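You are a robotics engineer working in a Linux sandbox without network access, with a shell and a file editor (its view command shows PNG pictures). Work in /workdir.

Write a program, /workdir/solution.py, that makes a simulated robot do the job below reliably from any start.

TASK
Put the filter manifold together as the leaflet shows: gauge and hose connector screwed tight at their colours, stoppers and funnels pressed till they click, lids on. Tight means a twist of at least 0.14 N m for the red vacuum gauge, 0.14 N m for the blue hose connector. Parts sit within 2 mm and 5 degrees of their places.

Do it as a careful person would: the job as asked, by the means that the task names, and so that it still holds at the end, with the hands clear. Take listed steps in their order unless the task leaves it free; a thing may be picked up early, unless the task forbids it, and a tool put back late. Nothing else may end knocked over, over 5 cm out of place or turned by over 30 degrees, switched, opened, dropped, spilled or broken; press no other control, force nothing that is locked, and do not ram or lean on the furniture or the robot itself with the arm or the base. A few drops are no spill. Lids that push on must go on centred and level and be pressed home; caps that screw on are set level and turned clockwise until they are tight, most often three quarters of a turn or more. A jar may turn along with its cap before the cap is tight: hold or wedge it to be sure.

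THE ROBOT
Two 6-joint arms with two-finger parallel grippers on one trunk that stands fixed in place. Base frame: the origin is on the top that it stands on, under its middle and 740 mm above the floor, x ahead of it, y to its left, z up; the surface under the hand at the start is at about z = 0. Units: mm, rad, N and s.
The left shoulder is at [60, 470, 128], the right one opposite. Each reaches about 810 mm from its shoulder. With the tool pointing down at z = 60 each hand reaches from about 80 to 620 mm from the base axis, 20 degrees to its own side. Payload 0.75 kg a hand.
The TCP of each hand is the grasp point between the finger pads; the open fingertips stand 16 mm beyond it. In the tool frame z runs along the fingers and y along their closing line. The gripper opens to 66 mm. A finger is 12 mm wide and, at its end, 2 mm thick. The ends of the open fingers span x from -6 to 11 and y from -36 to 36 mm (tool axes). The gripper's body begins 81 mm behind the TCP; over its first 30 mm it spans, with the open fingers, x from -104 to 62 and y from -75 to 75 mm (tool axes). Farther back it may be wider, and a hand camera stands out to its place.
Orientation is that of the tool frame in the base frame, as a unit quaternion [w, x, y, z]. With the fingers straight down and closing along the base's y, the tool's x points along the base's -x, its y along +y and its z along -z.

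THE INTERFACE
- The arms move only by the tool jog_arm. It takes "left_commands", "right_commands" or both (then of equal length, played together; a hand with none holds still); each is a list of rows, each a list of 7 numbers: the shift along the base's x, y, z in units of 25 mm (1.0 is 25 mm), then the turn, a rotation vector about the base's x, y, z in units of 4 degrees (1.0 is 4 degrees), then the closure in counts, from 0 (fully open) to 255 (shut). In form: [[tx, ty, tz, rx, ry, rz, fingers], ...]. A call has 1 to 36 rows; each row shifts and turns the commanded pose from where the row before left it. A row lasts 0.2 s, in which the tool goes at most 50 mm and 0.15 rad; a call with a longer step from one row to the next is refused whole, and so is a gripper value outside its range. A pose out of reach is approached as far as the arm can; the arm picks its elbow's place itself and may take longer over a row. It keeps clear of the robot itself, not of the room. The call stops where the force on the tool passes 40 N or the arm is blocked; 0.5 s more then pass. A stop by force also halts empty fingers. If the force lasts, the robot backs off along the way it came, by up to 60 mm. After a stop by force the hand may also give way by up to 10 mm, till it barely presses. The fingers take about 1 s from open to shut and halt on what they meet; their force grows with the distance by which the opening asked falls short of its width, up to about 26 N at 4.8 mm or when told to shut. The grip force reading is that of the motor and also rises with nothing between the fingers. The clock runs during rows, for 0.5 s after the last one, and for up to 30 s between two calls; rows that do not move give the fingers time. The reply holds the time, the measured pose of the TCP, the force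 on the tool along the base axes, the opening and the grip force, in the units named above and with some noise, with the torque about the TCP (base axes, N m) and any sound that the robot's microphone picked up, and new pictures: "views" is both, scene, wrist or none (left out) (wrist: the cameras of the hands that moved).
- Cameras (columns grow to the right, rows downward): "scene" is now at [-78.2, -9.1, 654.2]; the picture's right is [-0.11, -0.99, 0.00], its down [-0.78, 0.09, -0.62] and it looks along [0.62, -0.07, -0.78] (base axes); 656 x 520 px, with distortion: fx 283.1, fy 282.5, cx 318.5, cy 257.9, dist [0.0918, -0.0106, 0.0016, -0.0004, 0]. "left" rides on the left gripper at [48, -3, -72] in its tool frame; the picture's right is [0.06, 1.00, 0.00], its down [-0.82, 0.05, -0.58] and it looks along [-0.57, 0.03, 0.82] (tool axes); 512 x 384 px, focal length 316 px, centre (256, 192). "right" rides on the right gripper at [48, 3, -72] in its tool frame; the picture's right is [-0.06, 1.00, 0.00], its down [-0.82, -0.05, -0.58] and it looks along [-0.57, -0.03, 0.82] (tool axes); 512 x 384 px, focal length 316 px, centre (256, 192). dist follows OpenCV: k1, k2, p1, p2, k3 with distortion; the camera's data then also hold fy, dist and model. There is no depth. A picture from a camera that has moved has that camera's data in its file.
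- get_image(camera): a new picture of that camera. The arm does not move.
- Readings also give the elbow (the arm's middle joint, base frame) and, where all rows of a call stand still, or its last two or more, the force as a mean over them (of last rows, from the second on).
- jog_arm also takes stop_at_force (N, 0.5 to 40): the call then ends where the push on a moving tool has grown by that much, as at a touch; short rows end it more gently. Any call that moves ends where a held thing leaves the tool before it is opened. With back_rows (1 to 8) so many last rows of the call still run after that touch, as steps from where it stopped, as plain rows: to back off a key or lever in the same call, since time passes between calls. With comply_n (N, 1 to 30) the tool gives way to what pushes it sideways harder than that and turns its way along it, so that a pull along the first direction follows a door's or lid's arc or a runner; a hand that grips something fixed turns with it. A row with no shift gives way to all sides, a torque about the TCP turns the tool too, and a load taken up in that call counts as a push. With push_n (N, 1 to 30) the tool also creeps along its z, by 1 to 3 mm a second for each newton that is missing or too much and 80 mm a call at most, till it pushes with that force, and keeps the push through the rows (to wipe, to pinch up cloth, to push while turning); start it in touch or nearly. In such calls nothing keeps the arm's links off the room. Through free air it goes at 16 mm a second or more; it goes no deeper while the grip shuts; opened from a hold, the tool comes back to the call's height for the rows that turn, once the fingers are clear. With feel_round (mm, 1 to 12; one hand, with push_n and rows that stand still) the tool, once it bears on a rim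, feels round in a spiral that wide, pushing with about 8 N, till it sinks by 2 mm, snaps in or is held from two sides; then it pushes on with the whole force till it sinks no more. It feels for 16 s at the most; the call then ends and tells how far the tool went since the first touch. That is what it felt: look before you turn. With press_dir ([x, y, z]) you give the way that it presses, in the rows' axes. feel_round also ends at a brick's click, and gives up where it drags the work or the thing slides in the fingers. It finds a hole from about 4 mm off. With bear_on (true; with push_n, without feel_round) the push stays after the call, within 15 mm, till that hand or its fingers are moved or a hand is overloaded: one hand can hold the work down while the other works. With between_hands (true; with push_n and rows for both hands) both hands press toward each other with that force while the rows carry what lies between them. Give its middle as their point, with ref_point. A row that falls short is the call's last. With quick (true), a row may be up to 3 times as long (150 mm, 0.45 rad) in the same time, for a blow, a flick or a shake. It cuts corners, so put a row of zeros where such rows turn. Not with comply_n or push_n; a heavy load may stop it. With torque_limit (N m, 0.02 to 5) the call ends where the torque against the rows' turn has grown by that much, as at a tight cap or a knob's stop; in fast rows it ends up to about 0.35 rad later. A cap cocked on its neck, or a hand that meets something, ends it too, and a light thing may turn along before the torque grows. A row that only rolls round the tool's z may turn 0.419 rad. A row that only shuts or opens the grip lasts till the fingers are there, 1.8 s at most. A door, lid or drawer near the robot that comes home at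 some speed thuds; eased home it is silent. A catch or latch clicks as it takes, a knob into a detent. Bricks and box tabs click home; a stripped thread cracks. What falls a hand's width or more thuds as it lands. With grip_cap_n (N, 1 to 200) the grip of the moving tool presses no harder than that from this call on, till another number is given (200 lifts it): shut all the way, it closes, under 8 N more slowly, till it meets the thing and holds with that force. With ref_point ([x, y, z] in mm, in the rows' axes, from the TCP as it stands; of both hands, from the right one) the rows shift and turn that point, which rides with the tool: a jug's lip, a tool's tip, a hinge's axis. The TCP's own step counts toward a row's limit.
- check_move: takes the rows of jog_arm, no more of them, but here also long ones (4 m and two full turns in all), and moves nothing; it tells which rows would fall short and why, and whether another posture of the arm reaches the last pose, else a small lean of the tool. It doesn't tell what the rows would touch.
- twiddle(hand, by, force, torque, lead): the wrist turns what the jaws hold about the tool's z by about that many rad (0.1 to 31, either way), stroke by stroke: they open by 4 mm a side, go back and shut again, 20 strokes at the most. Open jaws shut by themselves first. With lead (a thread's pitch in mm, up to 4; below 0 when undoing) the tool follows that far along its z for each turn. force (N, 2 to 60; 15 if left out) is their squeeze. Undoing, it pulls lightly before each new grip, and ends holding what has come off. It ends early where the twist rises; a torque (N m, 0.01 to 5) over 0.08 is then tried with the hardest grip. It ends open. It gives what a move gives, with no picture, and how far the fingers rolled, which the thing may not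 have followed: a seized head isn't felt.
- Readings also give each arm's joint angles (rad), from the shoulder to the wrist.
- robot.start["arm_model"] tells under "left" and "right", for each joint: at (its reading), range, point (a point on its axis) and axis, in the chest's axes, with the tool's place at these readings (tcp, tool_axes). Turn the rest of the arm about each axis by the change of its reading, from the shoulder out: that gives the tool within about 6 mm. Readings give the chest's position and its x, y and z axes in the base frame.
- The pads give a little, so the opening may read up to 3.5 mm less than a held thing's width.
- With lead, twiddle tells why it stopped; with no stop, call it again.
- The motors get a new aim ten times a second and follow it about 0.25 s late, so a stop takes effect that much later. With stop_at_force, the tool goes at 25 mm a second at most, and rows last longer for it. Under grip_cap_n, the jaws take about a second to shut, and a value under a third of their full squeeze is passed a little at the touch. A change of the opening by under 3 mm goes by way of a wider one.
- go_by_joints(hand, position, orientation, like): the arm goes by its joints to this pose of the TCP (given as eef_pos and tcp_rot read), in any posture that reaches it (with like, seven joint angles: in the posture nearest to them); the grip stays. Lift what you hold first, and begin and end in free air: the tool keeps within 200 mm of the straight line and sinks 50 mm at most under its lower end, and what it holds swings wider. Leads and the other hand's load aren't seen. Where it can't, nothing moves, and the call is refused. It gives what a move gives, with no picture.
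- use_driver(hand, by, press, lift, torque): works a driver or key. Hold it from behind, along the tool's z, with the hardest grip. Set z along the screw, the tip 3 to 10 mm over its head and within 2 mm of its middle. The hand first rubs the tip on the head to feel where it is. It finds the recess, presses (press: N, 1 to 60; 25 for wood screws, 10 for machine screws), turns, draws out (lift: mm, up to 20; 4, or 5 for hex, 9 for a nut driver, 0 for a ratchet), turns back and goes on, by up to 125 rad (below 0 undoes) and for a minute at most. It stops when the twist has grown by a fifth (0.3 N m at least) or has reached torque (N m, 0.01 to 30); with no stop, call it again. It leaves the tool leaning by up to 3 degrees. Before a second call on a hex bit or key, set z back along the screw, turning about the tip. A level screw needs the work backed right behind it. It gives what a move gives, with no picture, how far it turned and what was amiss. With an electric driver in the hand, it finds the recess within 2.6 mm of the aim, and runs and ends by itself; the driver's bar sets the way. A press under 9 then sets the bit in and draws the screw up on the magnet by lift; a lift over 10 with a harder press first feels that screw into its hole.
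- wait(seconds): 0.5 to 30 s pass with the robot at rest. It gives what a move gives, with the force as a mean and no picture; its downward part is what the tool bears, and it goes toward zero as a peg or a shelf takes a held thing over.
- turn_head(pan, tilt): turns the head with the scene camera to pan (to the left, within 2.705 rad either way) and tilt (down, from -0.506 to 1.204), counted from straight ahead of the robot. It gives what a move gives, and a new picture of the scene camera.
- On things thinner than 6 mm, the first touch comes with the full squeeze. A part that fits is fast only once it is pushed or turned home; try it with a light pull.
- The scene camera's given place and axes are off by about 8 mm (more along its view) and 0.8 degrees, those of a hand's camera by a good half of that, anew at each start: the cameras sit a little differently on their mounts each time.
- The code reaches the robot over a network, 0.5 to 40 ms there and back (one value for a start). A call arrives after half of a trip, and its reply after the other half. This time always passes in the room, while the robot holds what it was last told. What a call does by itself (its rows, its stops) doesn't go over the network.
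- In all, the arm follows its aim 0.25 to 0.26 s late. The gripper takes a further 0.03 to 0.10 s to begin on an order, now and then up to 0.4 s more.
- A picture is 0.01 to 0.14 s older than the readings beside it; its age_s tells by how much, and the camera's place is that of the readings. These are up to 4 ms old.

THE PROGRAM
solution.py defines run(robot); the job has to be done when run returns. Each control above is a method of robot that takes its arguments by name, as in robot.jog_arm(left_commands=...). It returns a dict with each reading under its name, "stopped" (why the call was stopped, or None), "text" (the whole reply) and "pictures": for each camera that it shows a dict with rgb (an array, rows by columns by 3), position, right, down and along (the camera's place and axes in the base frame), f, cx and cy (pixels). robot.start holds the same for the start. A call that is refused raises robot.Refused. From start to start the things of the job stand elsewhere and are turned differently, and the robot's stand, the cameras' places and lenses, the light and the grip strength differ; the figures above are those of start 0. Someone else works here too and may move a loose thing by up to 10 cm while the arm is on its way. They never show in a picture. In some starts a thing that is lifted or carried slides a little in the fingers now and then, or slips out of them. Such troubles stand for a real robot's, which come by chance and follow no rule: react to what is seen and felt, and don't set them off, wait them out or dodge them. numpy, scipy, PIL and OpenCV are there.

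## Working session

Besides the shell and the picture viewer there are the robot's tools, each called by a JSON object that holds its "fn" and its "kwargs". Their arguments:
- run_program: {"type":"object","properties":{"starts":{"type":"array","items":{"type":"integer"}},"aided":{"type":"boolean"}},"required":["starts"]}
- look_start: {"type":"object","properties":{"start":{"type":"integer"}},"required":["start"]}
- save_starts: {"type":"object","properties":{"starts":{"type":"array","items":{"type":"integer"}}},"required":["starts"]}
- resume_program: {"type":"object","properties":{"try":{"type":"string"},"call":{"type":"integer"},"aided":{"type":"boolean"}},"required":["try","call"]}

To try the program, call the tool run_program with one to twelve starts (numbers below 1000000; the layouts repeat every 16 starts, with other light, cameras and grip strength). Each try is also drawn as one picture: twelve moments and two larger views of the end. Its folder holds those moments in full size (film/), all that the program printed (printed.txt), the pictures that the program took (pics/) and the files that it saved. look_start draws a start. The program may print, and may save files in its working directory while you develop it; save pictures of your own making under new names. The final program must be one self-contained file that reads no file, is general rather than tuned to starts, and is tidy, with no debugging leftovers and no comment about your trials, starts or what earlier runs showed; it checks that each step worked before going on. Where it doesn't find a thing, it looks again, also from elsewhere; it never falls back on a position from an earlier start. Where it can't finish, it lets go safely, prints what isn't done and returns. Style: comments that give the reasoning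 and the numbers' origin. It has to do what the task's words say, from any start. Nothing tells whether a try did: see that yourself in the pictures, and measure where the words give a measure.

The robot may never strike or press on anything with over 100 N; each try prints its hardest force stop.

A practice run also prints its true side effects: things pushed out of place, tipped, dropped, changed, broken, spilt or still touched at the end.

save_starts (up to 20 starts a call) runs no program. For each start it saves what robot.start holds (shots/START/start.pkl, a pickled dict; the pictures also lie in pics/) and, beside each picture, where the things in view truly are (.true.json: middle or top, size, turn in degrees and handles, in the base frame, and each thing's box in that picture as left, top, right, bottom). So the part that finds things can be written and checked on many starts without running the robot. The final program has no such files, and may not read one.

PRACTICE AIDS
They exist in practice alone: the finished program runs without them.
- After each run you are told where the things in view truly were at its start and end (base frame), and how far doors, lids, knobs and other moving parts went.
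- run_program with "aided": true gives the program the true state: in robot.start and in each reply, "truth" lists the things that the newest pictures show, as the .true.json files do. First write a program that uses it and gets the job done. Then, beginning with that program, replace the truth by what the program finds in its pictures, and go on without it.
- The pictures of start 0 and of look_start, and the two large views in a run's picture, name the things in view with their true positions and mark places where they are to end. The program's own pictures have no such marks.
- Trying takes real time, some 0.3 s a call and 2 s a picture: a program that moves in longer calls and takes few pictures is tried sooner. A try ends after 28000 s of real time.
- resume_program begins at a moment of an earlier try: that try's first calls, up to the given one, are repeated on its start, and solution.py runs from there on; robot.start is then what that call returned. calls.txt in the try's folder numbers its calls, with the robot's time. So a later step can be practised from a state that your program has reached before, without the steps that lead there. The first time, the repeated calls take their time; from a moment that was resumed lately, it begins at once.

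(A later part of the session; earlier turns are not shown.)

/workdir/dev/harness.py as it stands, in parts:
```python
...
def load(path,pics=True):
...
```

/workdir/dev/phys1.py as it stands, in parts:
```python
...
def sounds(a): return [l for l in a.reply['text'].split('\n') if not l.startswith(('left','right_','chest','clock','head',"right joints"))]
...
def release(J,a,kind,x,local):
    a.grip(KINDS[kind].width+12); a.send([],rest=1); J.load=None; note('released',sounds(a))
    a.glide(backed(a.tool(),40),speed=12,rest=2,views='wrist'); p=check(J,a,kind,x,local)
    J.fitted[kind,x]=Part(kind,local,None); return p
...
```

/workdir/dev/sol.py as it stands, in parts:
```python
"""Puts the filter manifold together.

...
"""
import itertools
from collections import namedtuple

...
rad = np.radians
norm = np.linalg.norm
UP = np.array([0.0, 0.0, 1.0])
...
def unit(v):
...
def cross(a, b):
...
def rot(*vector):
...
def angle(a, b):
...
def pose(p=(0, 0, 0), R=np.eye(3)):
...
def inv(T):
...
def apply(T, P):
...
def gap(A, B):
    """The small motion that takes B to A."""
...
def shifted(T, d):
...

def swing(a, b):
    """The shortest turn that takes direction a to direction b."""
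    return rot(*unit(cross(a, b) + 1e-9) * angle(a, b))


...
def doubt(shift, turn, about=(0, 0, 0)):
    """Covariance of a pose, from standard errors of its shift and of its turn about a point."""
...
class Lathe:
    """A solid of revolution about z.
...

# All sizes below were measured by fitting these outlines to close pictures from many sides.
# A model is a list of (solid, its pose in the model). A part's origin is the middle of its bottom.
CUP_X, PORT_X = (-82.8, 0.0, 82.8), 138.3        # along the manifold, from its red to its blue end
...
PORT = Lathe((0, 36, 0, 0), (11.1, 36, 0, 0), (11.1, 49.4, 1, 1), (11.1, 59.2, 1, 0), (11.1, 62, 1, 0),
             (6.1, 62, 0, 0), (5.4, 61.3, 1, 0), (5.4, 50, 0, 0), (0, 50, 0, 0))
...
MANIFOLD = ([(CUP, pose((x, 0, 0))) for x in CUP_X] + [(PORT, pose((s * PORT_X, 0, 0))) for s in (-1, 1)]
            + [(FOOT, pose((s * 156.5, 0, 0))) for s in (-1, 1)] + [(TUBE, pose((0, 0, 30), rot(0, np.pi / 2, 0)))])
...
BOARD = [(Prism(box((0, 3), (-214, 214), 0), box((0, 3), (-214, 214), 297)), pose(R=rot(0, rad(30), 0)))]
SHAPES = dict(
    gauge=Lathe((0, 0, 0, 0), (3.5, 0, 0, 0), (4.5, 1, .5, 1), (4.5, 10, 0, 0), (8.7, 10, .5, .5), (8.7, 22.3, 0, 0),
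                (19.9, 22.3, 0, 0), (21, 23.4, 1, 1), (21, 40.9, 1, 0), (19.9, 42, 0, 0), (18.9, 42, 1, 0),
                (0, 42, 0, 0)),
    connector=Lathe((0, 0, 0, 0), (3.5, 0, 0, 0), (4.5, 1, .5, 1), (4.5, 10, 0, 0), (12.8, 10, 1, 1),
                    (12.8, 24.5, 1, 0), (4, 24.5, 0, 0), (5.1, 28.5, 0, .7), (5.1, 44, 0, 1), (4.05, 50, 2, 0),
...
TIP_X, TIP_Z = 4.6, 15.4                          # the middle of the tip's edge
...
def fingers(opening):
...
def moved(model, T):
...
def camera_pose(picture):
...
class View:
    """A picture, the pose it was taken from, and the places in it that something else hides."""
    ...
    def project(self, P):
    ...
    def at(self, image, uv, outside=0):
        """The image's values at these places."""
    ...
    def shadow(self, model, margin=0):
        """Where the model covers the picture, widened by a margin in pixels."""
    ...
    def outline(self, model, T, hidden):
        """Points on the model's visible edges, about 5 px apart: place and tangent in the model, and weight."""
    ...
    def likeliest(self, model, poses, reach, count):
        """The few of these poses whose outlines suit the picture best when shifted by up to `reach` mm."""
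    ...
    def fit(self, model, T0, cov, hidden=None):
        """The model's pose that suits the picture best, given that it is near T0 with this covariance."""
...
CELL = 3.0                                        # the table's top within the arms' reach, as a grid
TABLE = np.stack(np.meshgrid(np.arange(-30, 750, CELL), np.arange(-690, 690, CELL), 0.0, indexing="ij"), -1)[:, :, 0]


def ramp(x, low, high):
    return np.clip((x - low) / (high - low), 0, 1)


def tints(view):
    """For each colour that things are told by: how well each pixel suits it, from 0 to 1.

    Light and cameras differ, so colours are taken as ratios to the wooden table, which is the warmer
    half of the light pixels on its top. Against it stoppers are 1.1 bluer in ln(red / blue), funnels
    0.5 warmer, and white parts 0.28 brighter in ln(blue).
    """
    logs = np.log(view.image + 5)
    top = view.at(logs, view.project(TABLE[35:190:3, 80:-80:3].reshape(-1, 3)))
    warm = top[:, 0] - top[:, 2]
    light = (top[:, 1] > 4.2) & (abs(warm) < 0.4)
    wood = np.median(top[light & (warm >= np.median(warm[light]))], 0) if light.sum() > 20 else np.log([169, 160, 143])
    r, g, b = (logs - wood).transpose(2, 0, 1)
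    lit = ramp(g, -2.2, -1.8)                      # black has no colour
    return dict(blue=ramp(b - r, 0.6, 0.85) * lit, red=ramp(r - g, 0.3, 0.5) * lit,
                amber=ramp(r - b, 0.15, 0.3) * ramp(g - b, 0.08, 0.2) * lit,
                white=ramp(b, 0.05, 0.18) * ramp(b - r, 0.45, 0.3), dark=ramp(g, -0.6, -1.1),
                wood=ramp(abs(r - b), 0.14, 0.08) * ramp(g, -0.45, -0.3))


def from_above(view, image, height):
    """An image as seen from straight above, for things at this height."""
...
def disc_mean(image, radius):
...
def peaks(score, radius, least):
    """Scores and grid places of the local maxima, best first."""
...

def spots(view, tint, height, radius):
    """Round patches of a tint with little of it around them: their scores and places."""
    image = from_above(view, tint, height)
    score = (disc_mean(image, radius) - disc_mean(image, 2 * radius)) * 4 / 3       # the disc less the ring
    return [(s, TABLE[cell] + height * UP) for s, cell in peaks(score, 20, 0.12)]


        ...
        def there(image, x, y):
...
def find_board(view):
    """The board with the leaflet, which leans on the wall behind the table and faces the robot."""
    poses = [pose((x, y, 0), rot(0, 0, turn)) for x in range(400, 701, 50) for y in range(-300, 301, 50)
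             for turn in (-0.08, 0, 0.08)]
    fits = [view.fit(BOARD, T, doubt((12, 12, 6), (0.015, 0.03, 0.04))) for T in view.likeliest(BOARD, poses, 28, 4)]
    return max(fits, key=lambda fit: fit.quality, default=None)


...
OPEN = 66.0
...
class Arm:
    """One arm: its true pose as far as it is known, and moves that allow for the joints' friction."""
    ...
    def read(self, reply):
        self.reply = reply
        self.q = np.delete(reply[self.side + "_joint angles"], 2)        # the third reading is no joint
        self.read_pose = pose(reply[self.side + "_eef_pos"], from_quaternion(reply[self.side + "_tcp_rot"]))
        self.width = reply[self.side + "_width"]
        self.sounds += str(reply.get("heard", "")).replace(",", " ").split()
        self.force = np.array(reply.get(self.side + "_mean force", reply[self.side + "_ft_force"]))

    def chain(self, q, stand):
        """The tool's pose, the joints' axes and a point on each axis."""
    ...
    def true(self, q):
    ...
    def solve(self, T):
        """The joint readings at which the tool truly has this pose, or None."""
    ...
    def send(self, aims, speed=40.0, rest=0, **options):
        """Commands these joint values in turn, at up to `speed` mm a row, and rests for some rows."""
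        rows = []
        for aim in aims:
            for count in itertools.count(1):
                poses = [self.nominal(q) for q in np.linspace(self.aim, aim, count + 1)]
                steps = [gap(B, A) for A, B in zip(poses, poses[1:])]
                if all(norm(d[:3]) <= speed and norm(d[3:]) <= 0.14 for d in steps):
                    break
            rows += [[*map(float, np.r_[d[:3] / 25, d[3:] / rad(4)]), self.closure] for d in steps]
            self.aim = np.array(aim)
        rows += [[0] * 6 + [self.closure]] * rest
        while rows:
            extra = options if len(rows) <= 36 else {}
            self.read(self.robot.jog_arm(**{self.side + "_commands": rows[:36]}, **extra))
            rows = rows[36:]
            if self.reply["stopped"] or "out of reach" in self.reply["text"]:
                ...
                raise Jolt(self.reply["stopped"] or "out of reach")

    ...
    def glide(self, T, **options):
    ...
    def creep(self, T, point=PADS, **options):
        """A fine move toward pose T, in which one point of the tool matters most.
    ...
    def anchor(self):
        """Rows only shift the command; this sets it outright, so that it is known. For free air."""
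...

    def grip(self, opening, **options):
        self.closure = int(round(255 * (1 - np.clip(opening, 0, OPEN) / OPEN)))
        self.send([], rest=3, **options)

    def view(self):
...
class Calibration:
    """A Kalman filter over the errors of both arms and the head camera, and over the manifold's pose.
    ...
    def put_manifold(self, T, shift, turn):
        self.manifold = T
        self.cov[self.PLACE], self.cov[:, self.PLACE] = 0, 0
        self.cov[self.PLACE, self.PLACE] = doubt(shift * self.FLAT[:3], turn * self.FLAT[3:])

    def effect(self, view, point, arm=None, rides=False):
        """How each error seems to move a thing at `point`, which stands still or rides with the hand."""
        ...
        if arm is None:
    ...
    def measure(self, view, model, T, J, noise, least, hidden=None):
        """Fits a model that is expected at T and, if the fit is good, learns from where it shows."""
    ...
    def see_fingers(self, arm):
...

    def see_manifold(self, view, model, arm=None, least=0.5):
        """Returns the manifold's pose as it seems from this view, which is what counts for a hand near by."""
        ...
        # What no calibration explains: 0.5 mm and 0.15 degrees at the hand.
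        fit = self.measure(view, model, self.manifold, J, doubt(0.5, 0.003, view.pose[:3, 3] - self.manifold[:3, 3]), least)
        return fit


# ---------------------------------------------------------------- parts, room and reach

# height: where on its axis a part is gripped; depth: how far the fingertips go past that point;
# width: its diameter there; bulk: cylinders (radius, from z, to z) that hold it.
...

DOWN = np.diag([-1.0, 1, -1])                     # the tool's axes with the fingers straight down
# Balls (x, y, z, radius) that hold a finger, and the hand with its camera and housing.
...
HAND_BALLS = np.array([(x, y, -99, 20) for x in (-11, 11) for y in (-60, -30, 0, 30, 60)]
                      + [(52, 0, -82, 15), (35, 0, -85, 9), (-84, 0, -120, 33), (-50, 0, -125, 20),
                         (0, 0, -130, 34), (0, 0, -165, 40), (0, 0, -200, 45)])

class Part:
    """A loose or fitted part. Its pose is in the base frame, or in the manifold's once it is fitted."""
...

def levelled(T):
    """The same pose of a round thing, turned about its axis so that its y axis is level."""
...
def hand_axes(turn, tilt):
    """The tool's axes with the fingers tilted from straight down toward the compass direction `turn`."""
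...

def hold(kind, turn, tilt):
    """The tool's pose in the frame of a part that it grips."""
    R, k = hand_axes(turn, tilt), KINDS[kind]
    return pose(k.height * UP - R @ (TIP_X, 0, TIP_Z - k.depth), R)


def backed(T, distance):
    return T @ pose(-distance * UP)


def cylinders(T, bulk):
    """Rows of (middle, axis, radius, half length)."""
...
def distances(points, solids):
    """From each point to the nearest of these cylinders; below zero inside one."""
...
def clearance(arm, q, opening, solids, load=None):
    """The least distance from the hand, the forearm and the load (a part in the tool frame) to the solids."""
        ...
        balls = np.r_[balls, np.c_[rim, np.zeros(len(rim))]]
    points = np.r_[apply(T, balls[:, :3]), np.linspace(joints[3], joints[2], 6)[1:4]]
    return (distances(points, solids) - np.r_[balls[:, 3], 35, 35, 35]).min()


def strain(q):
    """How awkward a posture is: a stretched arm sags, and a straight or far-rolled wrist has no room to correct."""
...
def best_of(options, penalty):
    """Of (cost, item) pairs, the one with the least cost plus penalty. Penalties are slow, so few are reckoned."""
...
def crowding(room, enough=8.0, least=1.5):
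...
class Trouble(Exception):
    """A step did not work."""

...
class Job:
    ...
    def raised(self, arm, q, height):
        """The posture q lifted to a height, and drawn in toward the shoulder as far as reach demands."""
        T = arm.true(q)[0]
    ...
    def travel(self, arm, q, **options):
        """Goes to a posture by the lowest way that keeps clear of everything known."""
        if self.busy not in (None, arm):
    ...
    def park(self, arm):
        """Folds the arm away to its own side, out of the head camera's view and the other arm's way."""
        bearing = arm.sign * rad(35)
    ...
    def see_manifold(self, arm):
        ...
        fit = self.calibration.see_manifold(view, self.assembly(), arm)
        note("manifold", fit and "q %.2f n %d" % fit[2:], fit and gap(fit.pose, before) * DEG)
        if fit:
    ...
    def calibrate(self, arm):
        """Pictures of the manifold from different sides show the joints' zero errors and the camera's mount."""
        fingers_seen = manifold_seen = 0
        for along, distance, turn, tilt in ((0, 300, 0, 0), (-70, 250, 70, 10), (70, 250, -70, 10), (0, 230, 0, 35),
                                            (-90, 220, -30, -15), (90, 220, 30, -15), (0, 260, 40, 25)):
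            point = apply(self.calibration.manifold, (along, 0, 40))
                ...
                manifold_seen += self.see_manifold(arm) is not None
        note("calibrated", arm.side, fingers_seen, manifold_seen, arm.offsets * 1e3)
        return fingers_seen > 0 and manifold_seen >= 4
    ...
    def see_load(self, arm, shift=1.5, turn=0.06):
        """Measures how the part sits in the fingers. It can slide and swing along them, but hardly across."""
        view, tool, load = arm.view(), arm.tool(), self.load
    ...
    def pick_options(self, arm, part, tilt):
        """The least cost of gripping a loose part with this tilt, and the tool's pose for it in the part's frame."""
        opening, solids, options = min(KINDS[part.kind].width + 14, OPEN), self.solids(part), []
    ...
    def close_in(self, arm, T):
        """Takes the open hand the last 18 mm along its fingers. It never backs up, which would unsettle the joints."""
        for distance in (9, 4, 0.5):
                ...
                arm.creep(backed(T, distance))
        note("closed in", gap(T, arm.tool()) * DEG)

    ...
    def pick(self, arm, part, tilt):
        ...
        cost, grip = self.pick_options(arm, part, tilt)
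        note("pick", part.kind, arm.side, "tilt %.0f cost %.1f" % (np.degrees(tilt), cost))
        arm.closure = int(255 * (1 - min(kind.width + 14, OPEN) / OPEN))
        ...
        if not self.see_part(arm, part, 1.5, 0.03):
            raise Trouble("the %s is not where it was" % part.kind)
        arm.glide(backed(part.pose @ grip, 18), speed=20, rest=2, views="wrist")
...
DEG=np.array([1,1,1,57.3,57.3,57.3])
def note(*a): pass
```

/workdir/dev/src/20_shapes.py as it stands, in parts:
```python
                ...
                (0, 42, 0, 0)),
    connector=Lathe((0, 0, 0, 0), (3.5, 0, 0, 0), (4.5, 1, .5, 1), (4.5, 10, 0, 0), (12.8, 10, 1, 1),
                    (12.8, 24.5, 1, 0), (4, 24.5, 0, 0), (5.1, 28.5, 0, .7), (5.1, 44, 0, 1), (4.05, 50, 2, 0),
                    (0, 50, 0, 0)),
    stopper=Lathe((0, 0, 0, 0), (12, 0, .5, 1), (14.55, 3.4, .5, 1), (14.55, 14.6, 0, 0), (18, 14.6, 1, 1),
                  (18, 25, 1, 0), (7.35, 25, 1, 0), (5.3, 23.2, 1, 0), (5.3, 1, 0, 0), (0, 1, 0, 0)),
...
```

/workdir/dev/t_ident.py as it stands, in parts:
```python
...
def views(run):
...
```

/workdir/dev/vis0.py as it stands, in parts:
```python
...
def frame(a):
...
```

View /workdir/tmp/a.png

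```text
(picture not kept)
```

```bash
cd /workdir/dev; cat > t_c.py <<'E'
from t_id3 import *
R=pickle.load(open('/workdir/tmp/rows48.pkl','rb'))+pickle.load(open('/workdir/tmp/rows54.pkl','rb'))
ims=[]
for s,n,tint,p0,p,sc,res,T in R:
    if (s,n) not in((49,47),(50,47),(54,47),(48,49)): continue
    v={v.n:v for v in views(f'013_start{s}')[0]}[n]; res.sort(key=lambda r:-r[1].quality); k,f=res[0][:2]
    print(s,[(r[0][:4],round(r[1].quality,2),round(np.degrees(angle(r[1].pose[:3,2],UP)))) for r in res[:6]])
    im=cv2.resize(v.image.astype(np.uint8)[...,::-1],None,fx=5,fy=5,interpolation=cv2.INTER_CUBIC); P,_,_=v.outline([(SHAPES[k],pose())],f.pose,v.hidden)
    for x,y in v.project(apply(f.pose,P)): cv2.circle(im,(int(round(x*5+2)),int(round(y*5+2))),1,(0,255,0),-1)
    w=270; x,y=(v.project(p)*5).astype(int); ims.append(np.pad(im,((w,w),(w,w),(0,0)))[y:y+2*w,x:x+2*w][::-1,::-1].copy())
cv2.imwrite('/workdir/tmp/a.png',np.hstack(ims))
E
python t_c.py
```

```text
48 [('conn', 0.74, 0), ('conn', 0.61, 177), ('stop', 0.58, 80), ('conn', 0.55, 10), ('conn', 0.5, 95), ('conn', 0.41, 102)]
49 [('conn', 0.63, 97), ('conn', 0.59, 91), ('conn', 0.53, 17), ('conn', 0.52, 3), ('stop', 0.45, 71), ('conn', 0.42, 177)]
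50 [('conn', 0.6, 15), ('conn', 0.6, 91), ('conn', 0.51, 105), ('conn', 0.45, 175), ('conn', 0.45, 16), ('stop', 0.44, 77)]
54 [('conn', 0.47, 70), ('conn', 0.46, 18), ('stop', 0.46, 76), ('conn', 0.45, 16), ('conn', 0.45, 88), ('conn', 0.44, 174)]
```

View /workdir/tmp/a.png

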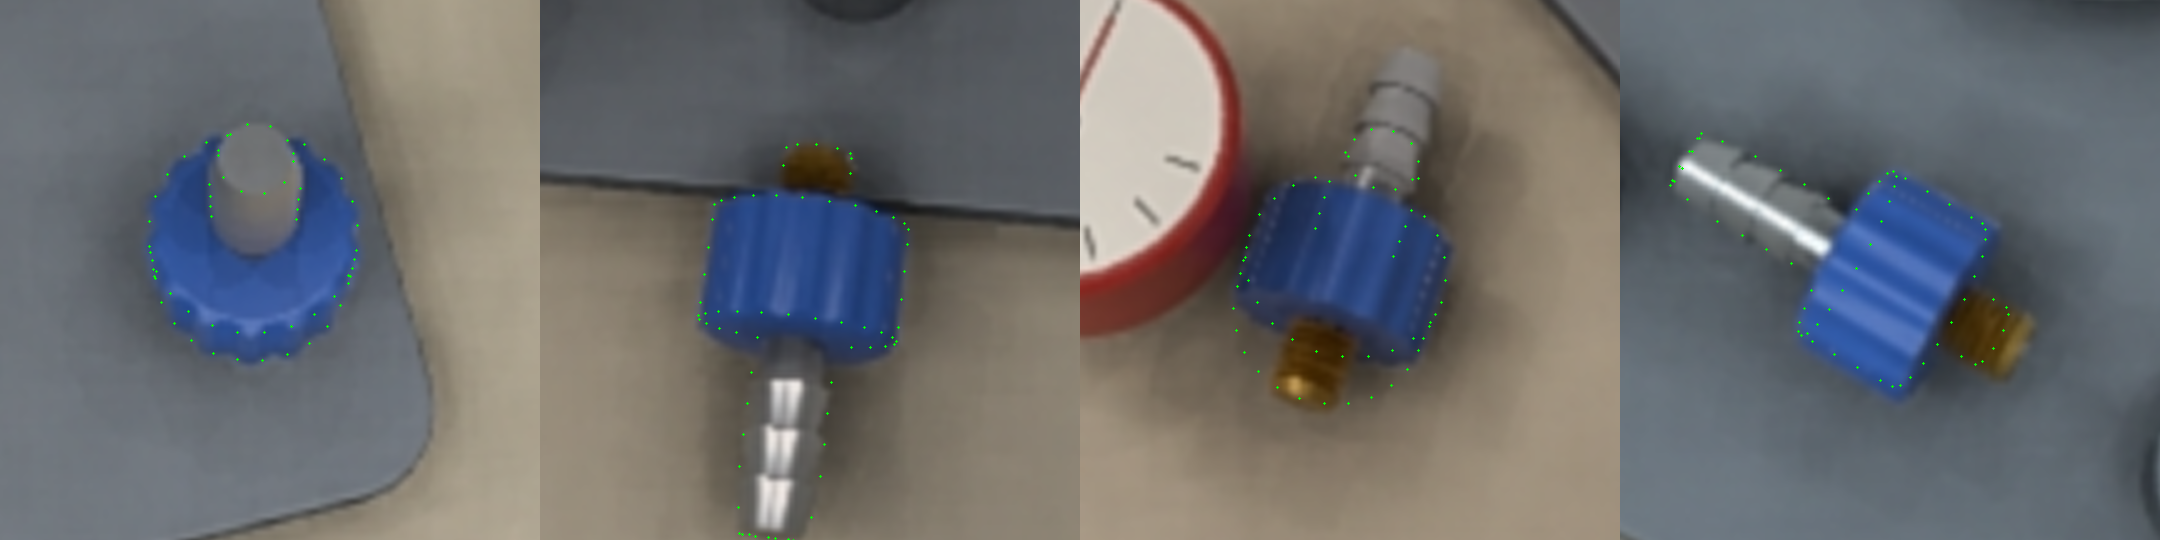

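```bash
cd /workdir/dev; cat > t_c2.py <<'E'
from t_id3 import *
R=pickle.load(open('/workdir/tmp/rows48.pkl','rb'))+pickle.load(open('/workdir/tmp/rows54.pkl','rb'))
D=[]
for s,n,tint,p0,p,sc,res,T in R:
    if (s,n) not in((49,47),(50,47),(54,47),(48,49),(53,44),(55,46),(62,47)): continue
    v={v.n:v for v in views(f'013_start{s}')[0]}[n]; want=90 if s in(49,50,54) else 0
    f=min((r[1] for r in res if r[0]=='connector'),key=lambda f:abs(np.degrees(angle(f.pose[:3,2],UP))-want)/20-f.quality); D.append([v,f.pose,want])
def shape(x):
    rt,z0,rb,z1,r1,r2,r3,zt=x
    return Lathe((0,0,0,0),(rt-1,0,.7,0),(rt,1,0,1),(rt,z0,0,0),(rb,z0,1,1),(rb,z1,1,0),(r1,z1,0,0),(r1,28.5,0,0),(r2,28.6,0,.6),(r2,43,0,.6),(r3,zt,1.5,0),(0,zt,0,0))
def score(x,keep=False):
    q=[]
    for d in D:
        f=d[0].fit([(shape(x),pose())],d[1],doubt((.6,.6,2),.03,17*d[1][:3,2])); q.append(f.quality)
        if keep: d[1]=f.pose
    if keep: print(np.array(x),' '.join('%.2f'%a for a in q),[(round(np.degrees(angle(d[1][:3,2],UP))),round(apply(d[1],17*UP)[2],1)) for d in D])
    return np.average(q,weights=[2 if d[2] else 1 for d in D])
x=np.array([4.5,10,12.8,24.5,4,4.7,4,50.]); score(x,True)
for it,st in enumerate((.5,.5,.3,.3,.15)):
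    for i in (0,1,2,3,5,6,7):
        c=[x+st*k*np.eye(8)[i] for k in(-1,0,1)]; x=c[np.argmax([score(a) for a in c])]
    score(x,True)
E
python t_c2.py; python t_id3b.py white dark amber
```

```text
[ 4.5 10.  12.8 24.5  4.   4.7  4.  50. ] 0.68 0.62 0.65 0.61 0.54 0.63 0.57 [(0, np.float64(23.0)), (91, np.float64(15.4)), (90, np.float64(15.6)), (0, np.float64(16.4)), (85, np.float64(14.2)), (0, np.float64(21.6)), (0, np.float64(22.7))]
[ 4.5  9.5 12.8 25.   4.   5.2  4.  49.5] 0.73 0.71 0.63 0.66 0.68 0.72 0.62 [(1, np.float64(22.2)), (92, np.float64(16.0)), (89, np.float64(14.7)), (1, np.float64(15.2)), (85, np.float64(14.4)), (1, np.float64(20.8)), (1, np.float64(21.9))]
[ 4.5  9.5 12.8 25.   4.   5.2  4.  49.5] 0.73 0.71 0.64 0.66 0.66 0.73 0.63 [(1, np.float64(22.0)), (92, np.float64(16.1)), (89, np.float64(14.4)), (1, np.float64(15.0)), (85, np.float64(14.3)), (1, np.float64(20.1)), (1, np.float64(22.1))]
[ 4.2  9.2 12.8 25.   4.   5.2  4.  49.5] 0.74 0.71 0.64 0.66 0.71 0.73 0.62 [(1, np.float64(22.0)), (93, np.float64(16.0)), (89, np.float64(12.9)), (1, np.float64(15.0)), (85, np.float64(14.1)), (1, np.float64(19.9)), (1, np.float64(21.9))]
[ 4.2  9.2 12.8 25.   4.   5.2  4.  49.5] 0.74 0.71 0.64 0.66 0.70 0.73 0.62 [(1, np.float64(22.0)), (93, np.float64(16.0)), (89, np.float64(12.2)), (1, np.float64(15.0)), (85, np.float64(14.0)), (1, np.float64(19.9)), (1, np.float64(21.7))]
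[ 4.2  9.2 12.8 25.   4.   5.2  4.2 49.5] 0.73 0.70 0.65 0.66 0.71 0.73 0.63 [(1, np.float64(21.5)), (93, np.float64(15.9)), (89, np.float64(11.7)), (1, np.float64(14.3)), (85, np.float64(13.9)), (1, np.float64(19.6)), (1, np.float64(20.8))]
```

View /workdir/tmp/a.png

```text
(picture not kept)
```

```bash
cd /workdir/dev; python - <<'E'
p='src/20_shapes.py'; s=open(p).read()
a=s.index("    connector=Lathe("); b=s.index("    stopper=Lathe(")
s=s[:a]+'''    connector=Lathe((0, 0, 0, 0), (3.4, 0, .7, 0), (4.4, 1, 0, 1), (4.4, 9.5, 0, 0), (12.8, 9.5, 1, 1),
                    (12.8, 25, 1, 0), (4, 25, 0, 0), (5.2, 28.5, 0, .6), (5.2, 43, 0, .6), (4.1, 49.7, 1.5, 0),
                    (0, 49.7, 0, 0)),
'''+s[b:]
open(p,'w').write(s)
E
python build.py; cat > t_f.py <<'E'
from t_id3 import *
R=pickle.load(open('/workdir/tmp/rows48.pkl','rb'))+pickle.load(open('/workdir/tmp/rows54.pkl','rb'))
D=[];VV={}
for s,n,tint,p0,p,sc,res,T in R:
    if tint!='amber' or s in(55,62): continue
    if s not in VV: VV[s]={v.n:v for v in views(f'013_start{s}')[0]}
    c=[r[1] for r in res if angle(r[1].pose[:3,2],UP)<.25 and r[2]>.25]
    if c: D.append((VV[s][n],max(c,key=lambda f:f.quality).pose))
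def shape(a,b,ra,rb,zb=14):
    return Lathe((ra,0,a,0),(30,0,1,1),(30,14.7,.5,0),(27.4,14.8,0,1),(29.1,78,1,0),(26.6,78,1,0),(rb,zb,b,0),(ra,0,0,0))
for args in ((0,0,26.5,25),(1,0,26.5,25),(1,0,26,25),(1,0,27,25),(1,0,27.5,25),(0,1,26.5,25),(0,1,26.5,24),(0,1,26.5,23),(0,1,26.5,22),(0,1,26.5,24,10),(0,1,26.5,23,10),(0,1,26.5,25,8)):
    q=[v.fit([(shape(*args),pose())],T,doubt(.7,.015)).quality for v,T in D]; print(args,len(q),'%.3f'%np.mean(q))
E
python t_f.py
```

```text
(0, 0, 26.5, 25) 22 0.623
(1, 0, 26.5, 25) 22 0.588
(1, 0, 26, 25) 22 0.592
(1, 0, 27, 25) 22 0.575
(1, 0, 27.5, 25) 22 0.582
(0, 1, 26.5, 25) 22 0.578
(0, 1, 26.5, 24) 22 0.567
(0, 1, 26.5, 23) 22 0.562
(0, 1, 26.5, 22) 22 0.570
(0, 1, 26.5, 24, 10) 22 0.561
(0, 1, 26.5, 23, 10) 22 0.588
(0, 1, 26.5, 25, 8) 22 0.567
```

```bash
cd /workdir/dev; cp -r src /workdir/tmp/src_before_full; python - <<'E'
# ---- kinds move in front of the finders
p='src/50_plan.py'; s=open(p).read()
a=s.index("# height: where on its axis"); b=s.index("DOWN = np.diag")
s=s[:a]+s[b:]
s=s.replace("# ---------------------------------------------------------------- parts, room and reach","# ---------------------------------------------------------------- room and reach")
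a=s.index("class Part:"); b=s.index("def levelled")
s=s[:a]+s[b:]
s=s.replace('''def hold(kind, turn, tilt):
    """The tool's pose in the frame of a part that it grips."""
    R, k = hand_axes(turn, tilt), KINDS[kind]
    return pose(k.height * UP - R @ (TIP_X, 0, TIP_Z - k.depth), R)
''','''def hold(kind, turn, tilt):
    """The tool's pose in the frame of a part that it grips."""
    R, k = hand_axes(turn, tilt), KINDS[kind]
    return pose(k.height * UP - R @ (TIP_X, 0, TIP_Z - k.depth), R)


def wrench_hold(kind, turn, tilt):
    """A deeper grip for screwing, with the part on the axis of the wrist's roll, so that the arm can stand still."""
    R = hand_axes(turn, tilt)
    return pose(THREADED[kind] * UP - R @ (0, 0, TIP_Z - 6), R)
''')
s=s.replace('''    points = np.r_[apply(T, balls[:, :3]), np.linspace(joints[3], joints[2], 6)[1:4]]
    return (distances(points, solids) - np.r_[balls[:, 3], 35, 35, 35]).min()
''','''    points = np.r_[apply(T, balls[:, :3]), np.linspace(joints[3], joints[2], 6)[1:4]]
    # Holders and hoses aren't modelled. They are up to 31 mm high, and only the fingers may go lower.
    overhead = (apply(T, HAND_BALLS[:, :3])[:, 2] - HAND_BALLS[:, 3]).min() - 31
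    return min((distances(points, solids) - np.r_[balls[:, 3], 35, 35, 35]).min(), overhead)
''')
open(p,'w').write(s)

open('src/25_parts.py','w').write('''# ---------------------------------------------------------------- the parts

# width: the diameter that is gripped; height: where that is on the axis; depth: how far the fingertips go past it.
# seat: the height of its bottom over the table when it is home; entry: how much higher it first meets its seat.
# push: the force reading at which pressing ends; latches: how many clicks its stack has given once it is home.
# leans: in degrees, how it lies when it has fallen over; bulk: cylinders (radius, from z, to z) that hold it.
# marks: its coloured pieces (tint, from z, to z, the share of their picture that surely shows the tint).
Kind = namedtuple("Kind", "width height depth seat entry push latches leans bulk marks")
KINDS = dict(                                      # in the leaflet's order
    gauge=Kind(42, 33, 6, 54, 8, 8, 0, (90, 55), [(9, 0, 22), (21, 22, 42)], [("red", 23, 42, .1)]),
    connector=Kind(25.6, 18, 5, 54, 8, 8, 0, (90, 70, 110), [(5, 0, 50), (13, 10, 25)],
                   [("blue", 10, 25, .85), ("amber", 0, 9, .3)]),
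    stopper=Kind(36, 22, 3.5, 61.7, 13, 22, 1, (75,), [(15, 0, 15), (18, 15, 25)], [("blue", 0, 25, .8)]),
    base=Kind(52, 45, 6, 60.3, 27, 9, 0, (60,), [(5, 0, 25), (18, 25, 34), (26, 34, 50.5)], [("white", 0, 51, .1)]),
    frit=Kind(44, 7.5, 2.5, 106.5, 5, 7, 0, (), [(22, 0, 9)], [("white", 0, 9, .3)]),
    funnel=Kind(57.6, 66, 6, 103.5, 8, 25, 2, (90,), [(30, 0, 78)], [("amber", 0, 78, .25)]),
    lid=Kind(15.8, 18.5, 5, 173.5, 7.5, 9, 0, (), [(30, 0, 9.5), (8, 9, 25)], [("dark", 10, 25, .5)]))
SEATS = dict({kind: CUP_X for kind in KINDS}, gauge=(-PORT_X,), connector=(PORT_X,))
THREADED = dict(gauge=31, connector=18)           # where they are gripped for screwing


class Part:
    """A part and its pose: in the base frame if loose, in the tool's if held, in the manifold's if fitted."""

    def __init__(self, kind, T, cov=None):
        self.kind, self.pose, self.cov = kind, T, cov

    def model(self, T=None):
        return [(SHAPES[self.kind], self.pose if T is None else T)]

    def middle(self):
        return apply(self.pose, KINDS[self.kind].height * UP)

    def doubt(self, shift, turn):
        return doubt(shift, turn, self.middle() - self.pose[:3, 3])


def lying(kind, place, lean, turn):
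    """The pose of a part that rests at a place, with its axis leaning toward the compass direction `turn`."""
    R = rot(0, 0, turn) @ rot(0, lean, 0)
    middle = np.mean(KINDS[kind].marks[0][1:3]) * R[:, 2]          # of its main colour, by which it is found
    return pose(np.r_[(place - middle)[:2], place[2] - (SHAPES[kind].points @ R[2]).min()], R)


''')

p='src/35_finding.py'; s=open(p).read()
s=s.replace('''    """The board with the leaflet, which leans on the wall behind the table and faces the robot."""''','''    """The board with the leaflet, which stands at the back of the table and faces the robot."""''')
s=s.rstrip()+'''


Piece = namedtuple("Piece", "hulls")


def colouring(view, kind, T):
    """From 0 to 1: whether the part's coloured pieces show their tints, as far as they are in sight."""
    result = 1.0
    for tint, low, high, share in KINDS[kind].marks:
        piece, rest = (view.shadow([(Piece([h for h in SHAPES[kind].hulls if (low < h[:, 2].mean() < high) == own]), T)])
                       for own in (True, False))
        seen = piece & ~rest & ~view.hidden
        if seen.sum() > 30:
            result *= min(tints(view)[tint][seen].mean() / share, 1)
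    return result


def identify(views, kind, place):
    """The likeliest pose of a part that rests near this place, and a score. One view alone leaves its lean in doubt."""
    model, best = [(SHAPES[kind], pose())], (0.0, None)
    ground = place * (1, 1, 0) + (9 if kind == "frit" else 3) * UP   # table or 6 mm tray; frits lie on 12 mm posts
    # Leans in degrees, headings to try, guesses to keep, doubt in the lean, and a handicap for being less likely.
    ways = (((0,), 1, 1, 0.008, 0), ((13,), 6, 2, 0.08, 0.04), (KINDS[kind].leans, 24, 3, 0.08, 0.02),
            ((180,) * (kind != "frit"), 1, 1, 0.03, 0.15))
    for (first, second), (leans, headings, keep, slack, handicap) in itertools.product((views, views[::-1]), ways):
        poses = [lying(kind, ground, rad(lean), 2 * np.pi * k / headings) for lean in leans for k in range(headings)]
        for T in first.likeliest(model, poses, 30, keep):
            part = Part(kind, T)
            fit = first.fit(model, T, part.doubt((3, 3, 5), slack))
            fits = [fit := view.fit(model, fit.pose, fit.cov + part.doubt(1.2, 0.008)) for view in (second, first)]
            score = np.mean([f.quality * colouring(v, kind, f.pose) for v, f in zip((second, first), fits)]) - handicap
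            best = max(best, (score, Part(kind, fit.pose, fit.cov)), key=lambda b: b[0])
    return best


'''
s=s.replace('''def tints(view):''','''@functools.lru_cache(4)
def tints(view):''')
s=s.replace('''def ramp(x, low, high):''','''# For each tint: the height and radius of the patch that a part shows of it, and the least score that counts.
PATCHES = dict(red=(30, 18, .15), blue=(20, 13, .15), amber=(40, 36, .3), dark=(22, 7, .45), white=(30, 20, .35))


def ramp(x, low, high):''').replace("[:, :, 0]\n\n\n# For each tint","[:, :, 0]\n# For each tint")
s=s.replace('''def spots(view, tint, height, radius):''','''def spots(view, tint, height, radius, least):''').replace("peaks(score, 20, 0.12)]","peaks(score, 20, least)]")
open(p,'w').write(s)
p='src/10_geometry.py'; s=open(p).read(); s=s.replace("import itertools\n","import functools\nimport itertools\n"); open(p,'w').write(s)

p='src/40_arm.py'; s=open(p).read()
s=s.replace('''            extra = options if len(rows) <= 36 else {}
''','''            extra = {name: value for name, value in options.items() if name != "views" or len(rows) <= 36}
''')
s=s.replace('''        self.force = np.array(reply.get(self.side + "_mean force", reply[self.side + "_ft_force"]))
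''','''        self.force = np.array(reply.get(self.side + "_mean force", reply[self.side + "_ft_force"]))
        self.twist = -self.read_pose[:3, 2] @ reply[self.side + "_torque"]      # against a clockwise turn
''')
s=s.replace('''    def grip(self, opening, **options):
        self.closure = int(round(255 * (1 - np.clip(opening, 0, OPEN) / OPEN)))
        self.send([], rest=3, **options)
''','''    def spread(self, opening):
        """Sets the opening that the next rows ask for."""
        self.closure = int(round(255 * (1 - min(opening, OPEN) / OPEN)))

    def grip(self, opening):
        self.spread(opening)
        self.send([], rest=3)
        self.send([], rest=1)                     # the gripper may be up to half a second late
''')
s=s.replace('''    def effect(self, view''','''    def unsettle(self, shift, turn):
        """The manifold is light, so it may have slid whenever it was touched."""
        self.cov[self.PLACE, self.PLACE] += doubt(shift * self.FLAT[:3], turn * self.FLAT[3:])

    def effect(self, view''')
s=s.replace('''        self.manifold = T
        self.cov[self.PLACE], self.cov[:, self.PLACE] = 0, 0
        self.cov[self.PLACE, self.PLACE] = doubt(shift * self.FLAT[:3], turn * self.FLAT[3:])
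''','''        self.manifold = flattened(T)
        self.cov[self.PLACE], self.cov[:, self.PLACE] = 0, 0
        self.unsettle(shift, turn)
''')
s=s.replace('''        fit = self.measure(view, model, self.manifold, J, doubt(0.5, 0.003, view.pose[:3, 3] - self.manifold[:3, 3]), least)
        return fit
''','''        noise = doubt(0.5, 0.003, view.pose[:3, 3] - self.manifold[:3, 3])
        return self.measure(view, model, self.manifold, J, noise, 0.5)
''').replace("def see_manifold(self, view, model, arm=None, least=0.5):","def see_manifold(self, view, model, arm=None):")
open(p,'w').write(s)
p='src/10_geometry.py'; s=open(p).read()
s=s.replace('''def swing(a, b):
    """The shortest turn that takes direction a to direction b."""
    return rot(*unit(cross(a, b) + 1e-9) * angle(a, b))
''','''def bearing(v):
    return np.arctan2(v[1], v[0])


def flattened(T):
    """The nearest pose that stands flat on the table."""
    return pose(T[:3, 3] * (1, 1, 0), rot(0, 0, bearing(T[:3, 0])))
''')
open(p,'w').write(s)
E
rm src/60_job.py
cat > src/60_bench.py <<'E'
# ---------------------------------------------------------------- the bench

class Trouble(Exception):
    """A step did not work."""


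GLANCES = ((0, 0.85), (0.4, 0.8), (-0.4, 0.8), (0, 1.1))          # the head's pan and tilt; the first shows all
TALLEST = 90                                      # of the loose things: a funnel that leans on a tray's edge


class Bench:
    """What is known of the table, and the means to get about over it and look."""

    def __init__(self, robot):
        self.robot = robot
        self.sounds = []                          # what the microphone has picked up
        self.arms = [Arm(robot, side, self.sounds) for side in ("left", "right")]
        self.calibration = Calibration(self.arms)
        self.loose, self.fitted, self.load = [], {}, None
        self.busy = None                          # the arm that is out of its parking place
        self.searches = 0
        self.furniture = cylinders(pose(), [(3000, -100, 0), (60, 0, 40), (30, 0, 700)])     # table, head's pole
        for arm in self.arms:
            self.furniture += cylinders(pose(arm.shoulder * (1, 1, 0)), [(105, 0, 25), (65, 0, 160)])

    # ---- getting about

    def solids(self, *but):
        rows, M = list(self.furniture), self.calibration.manifold
        if M is not None:
            for x, radius, top in [(x, 18, 75) for x in CUP_X] + [(-PORT_X, 11, 62), (PORT_X, 11, 62)]:
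                rows += cylinders(M @ pose((x, 0, 0)), [(radius, 30, top)])
            along = M @ pose(R=rot(0, np.pi / 2, 0))
            rows += cylinders(shifted(along, 30 * UP), [(12.5, -150, 150)])
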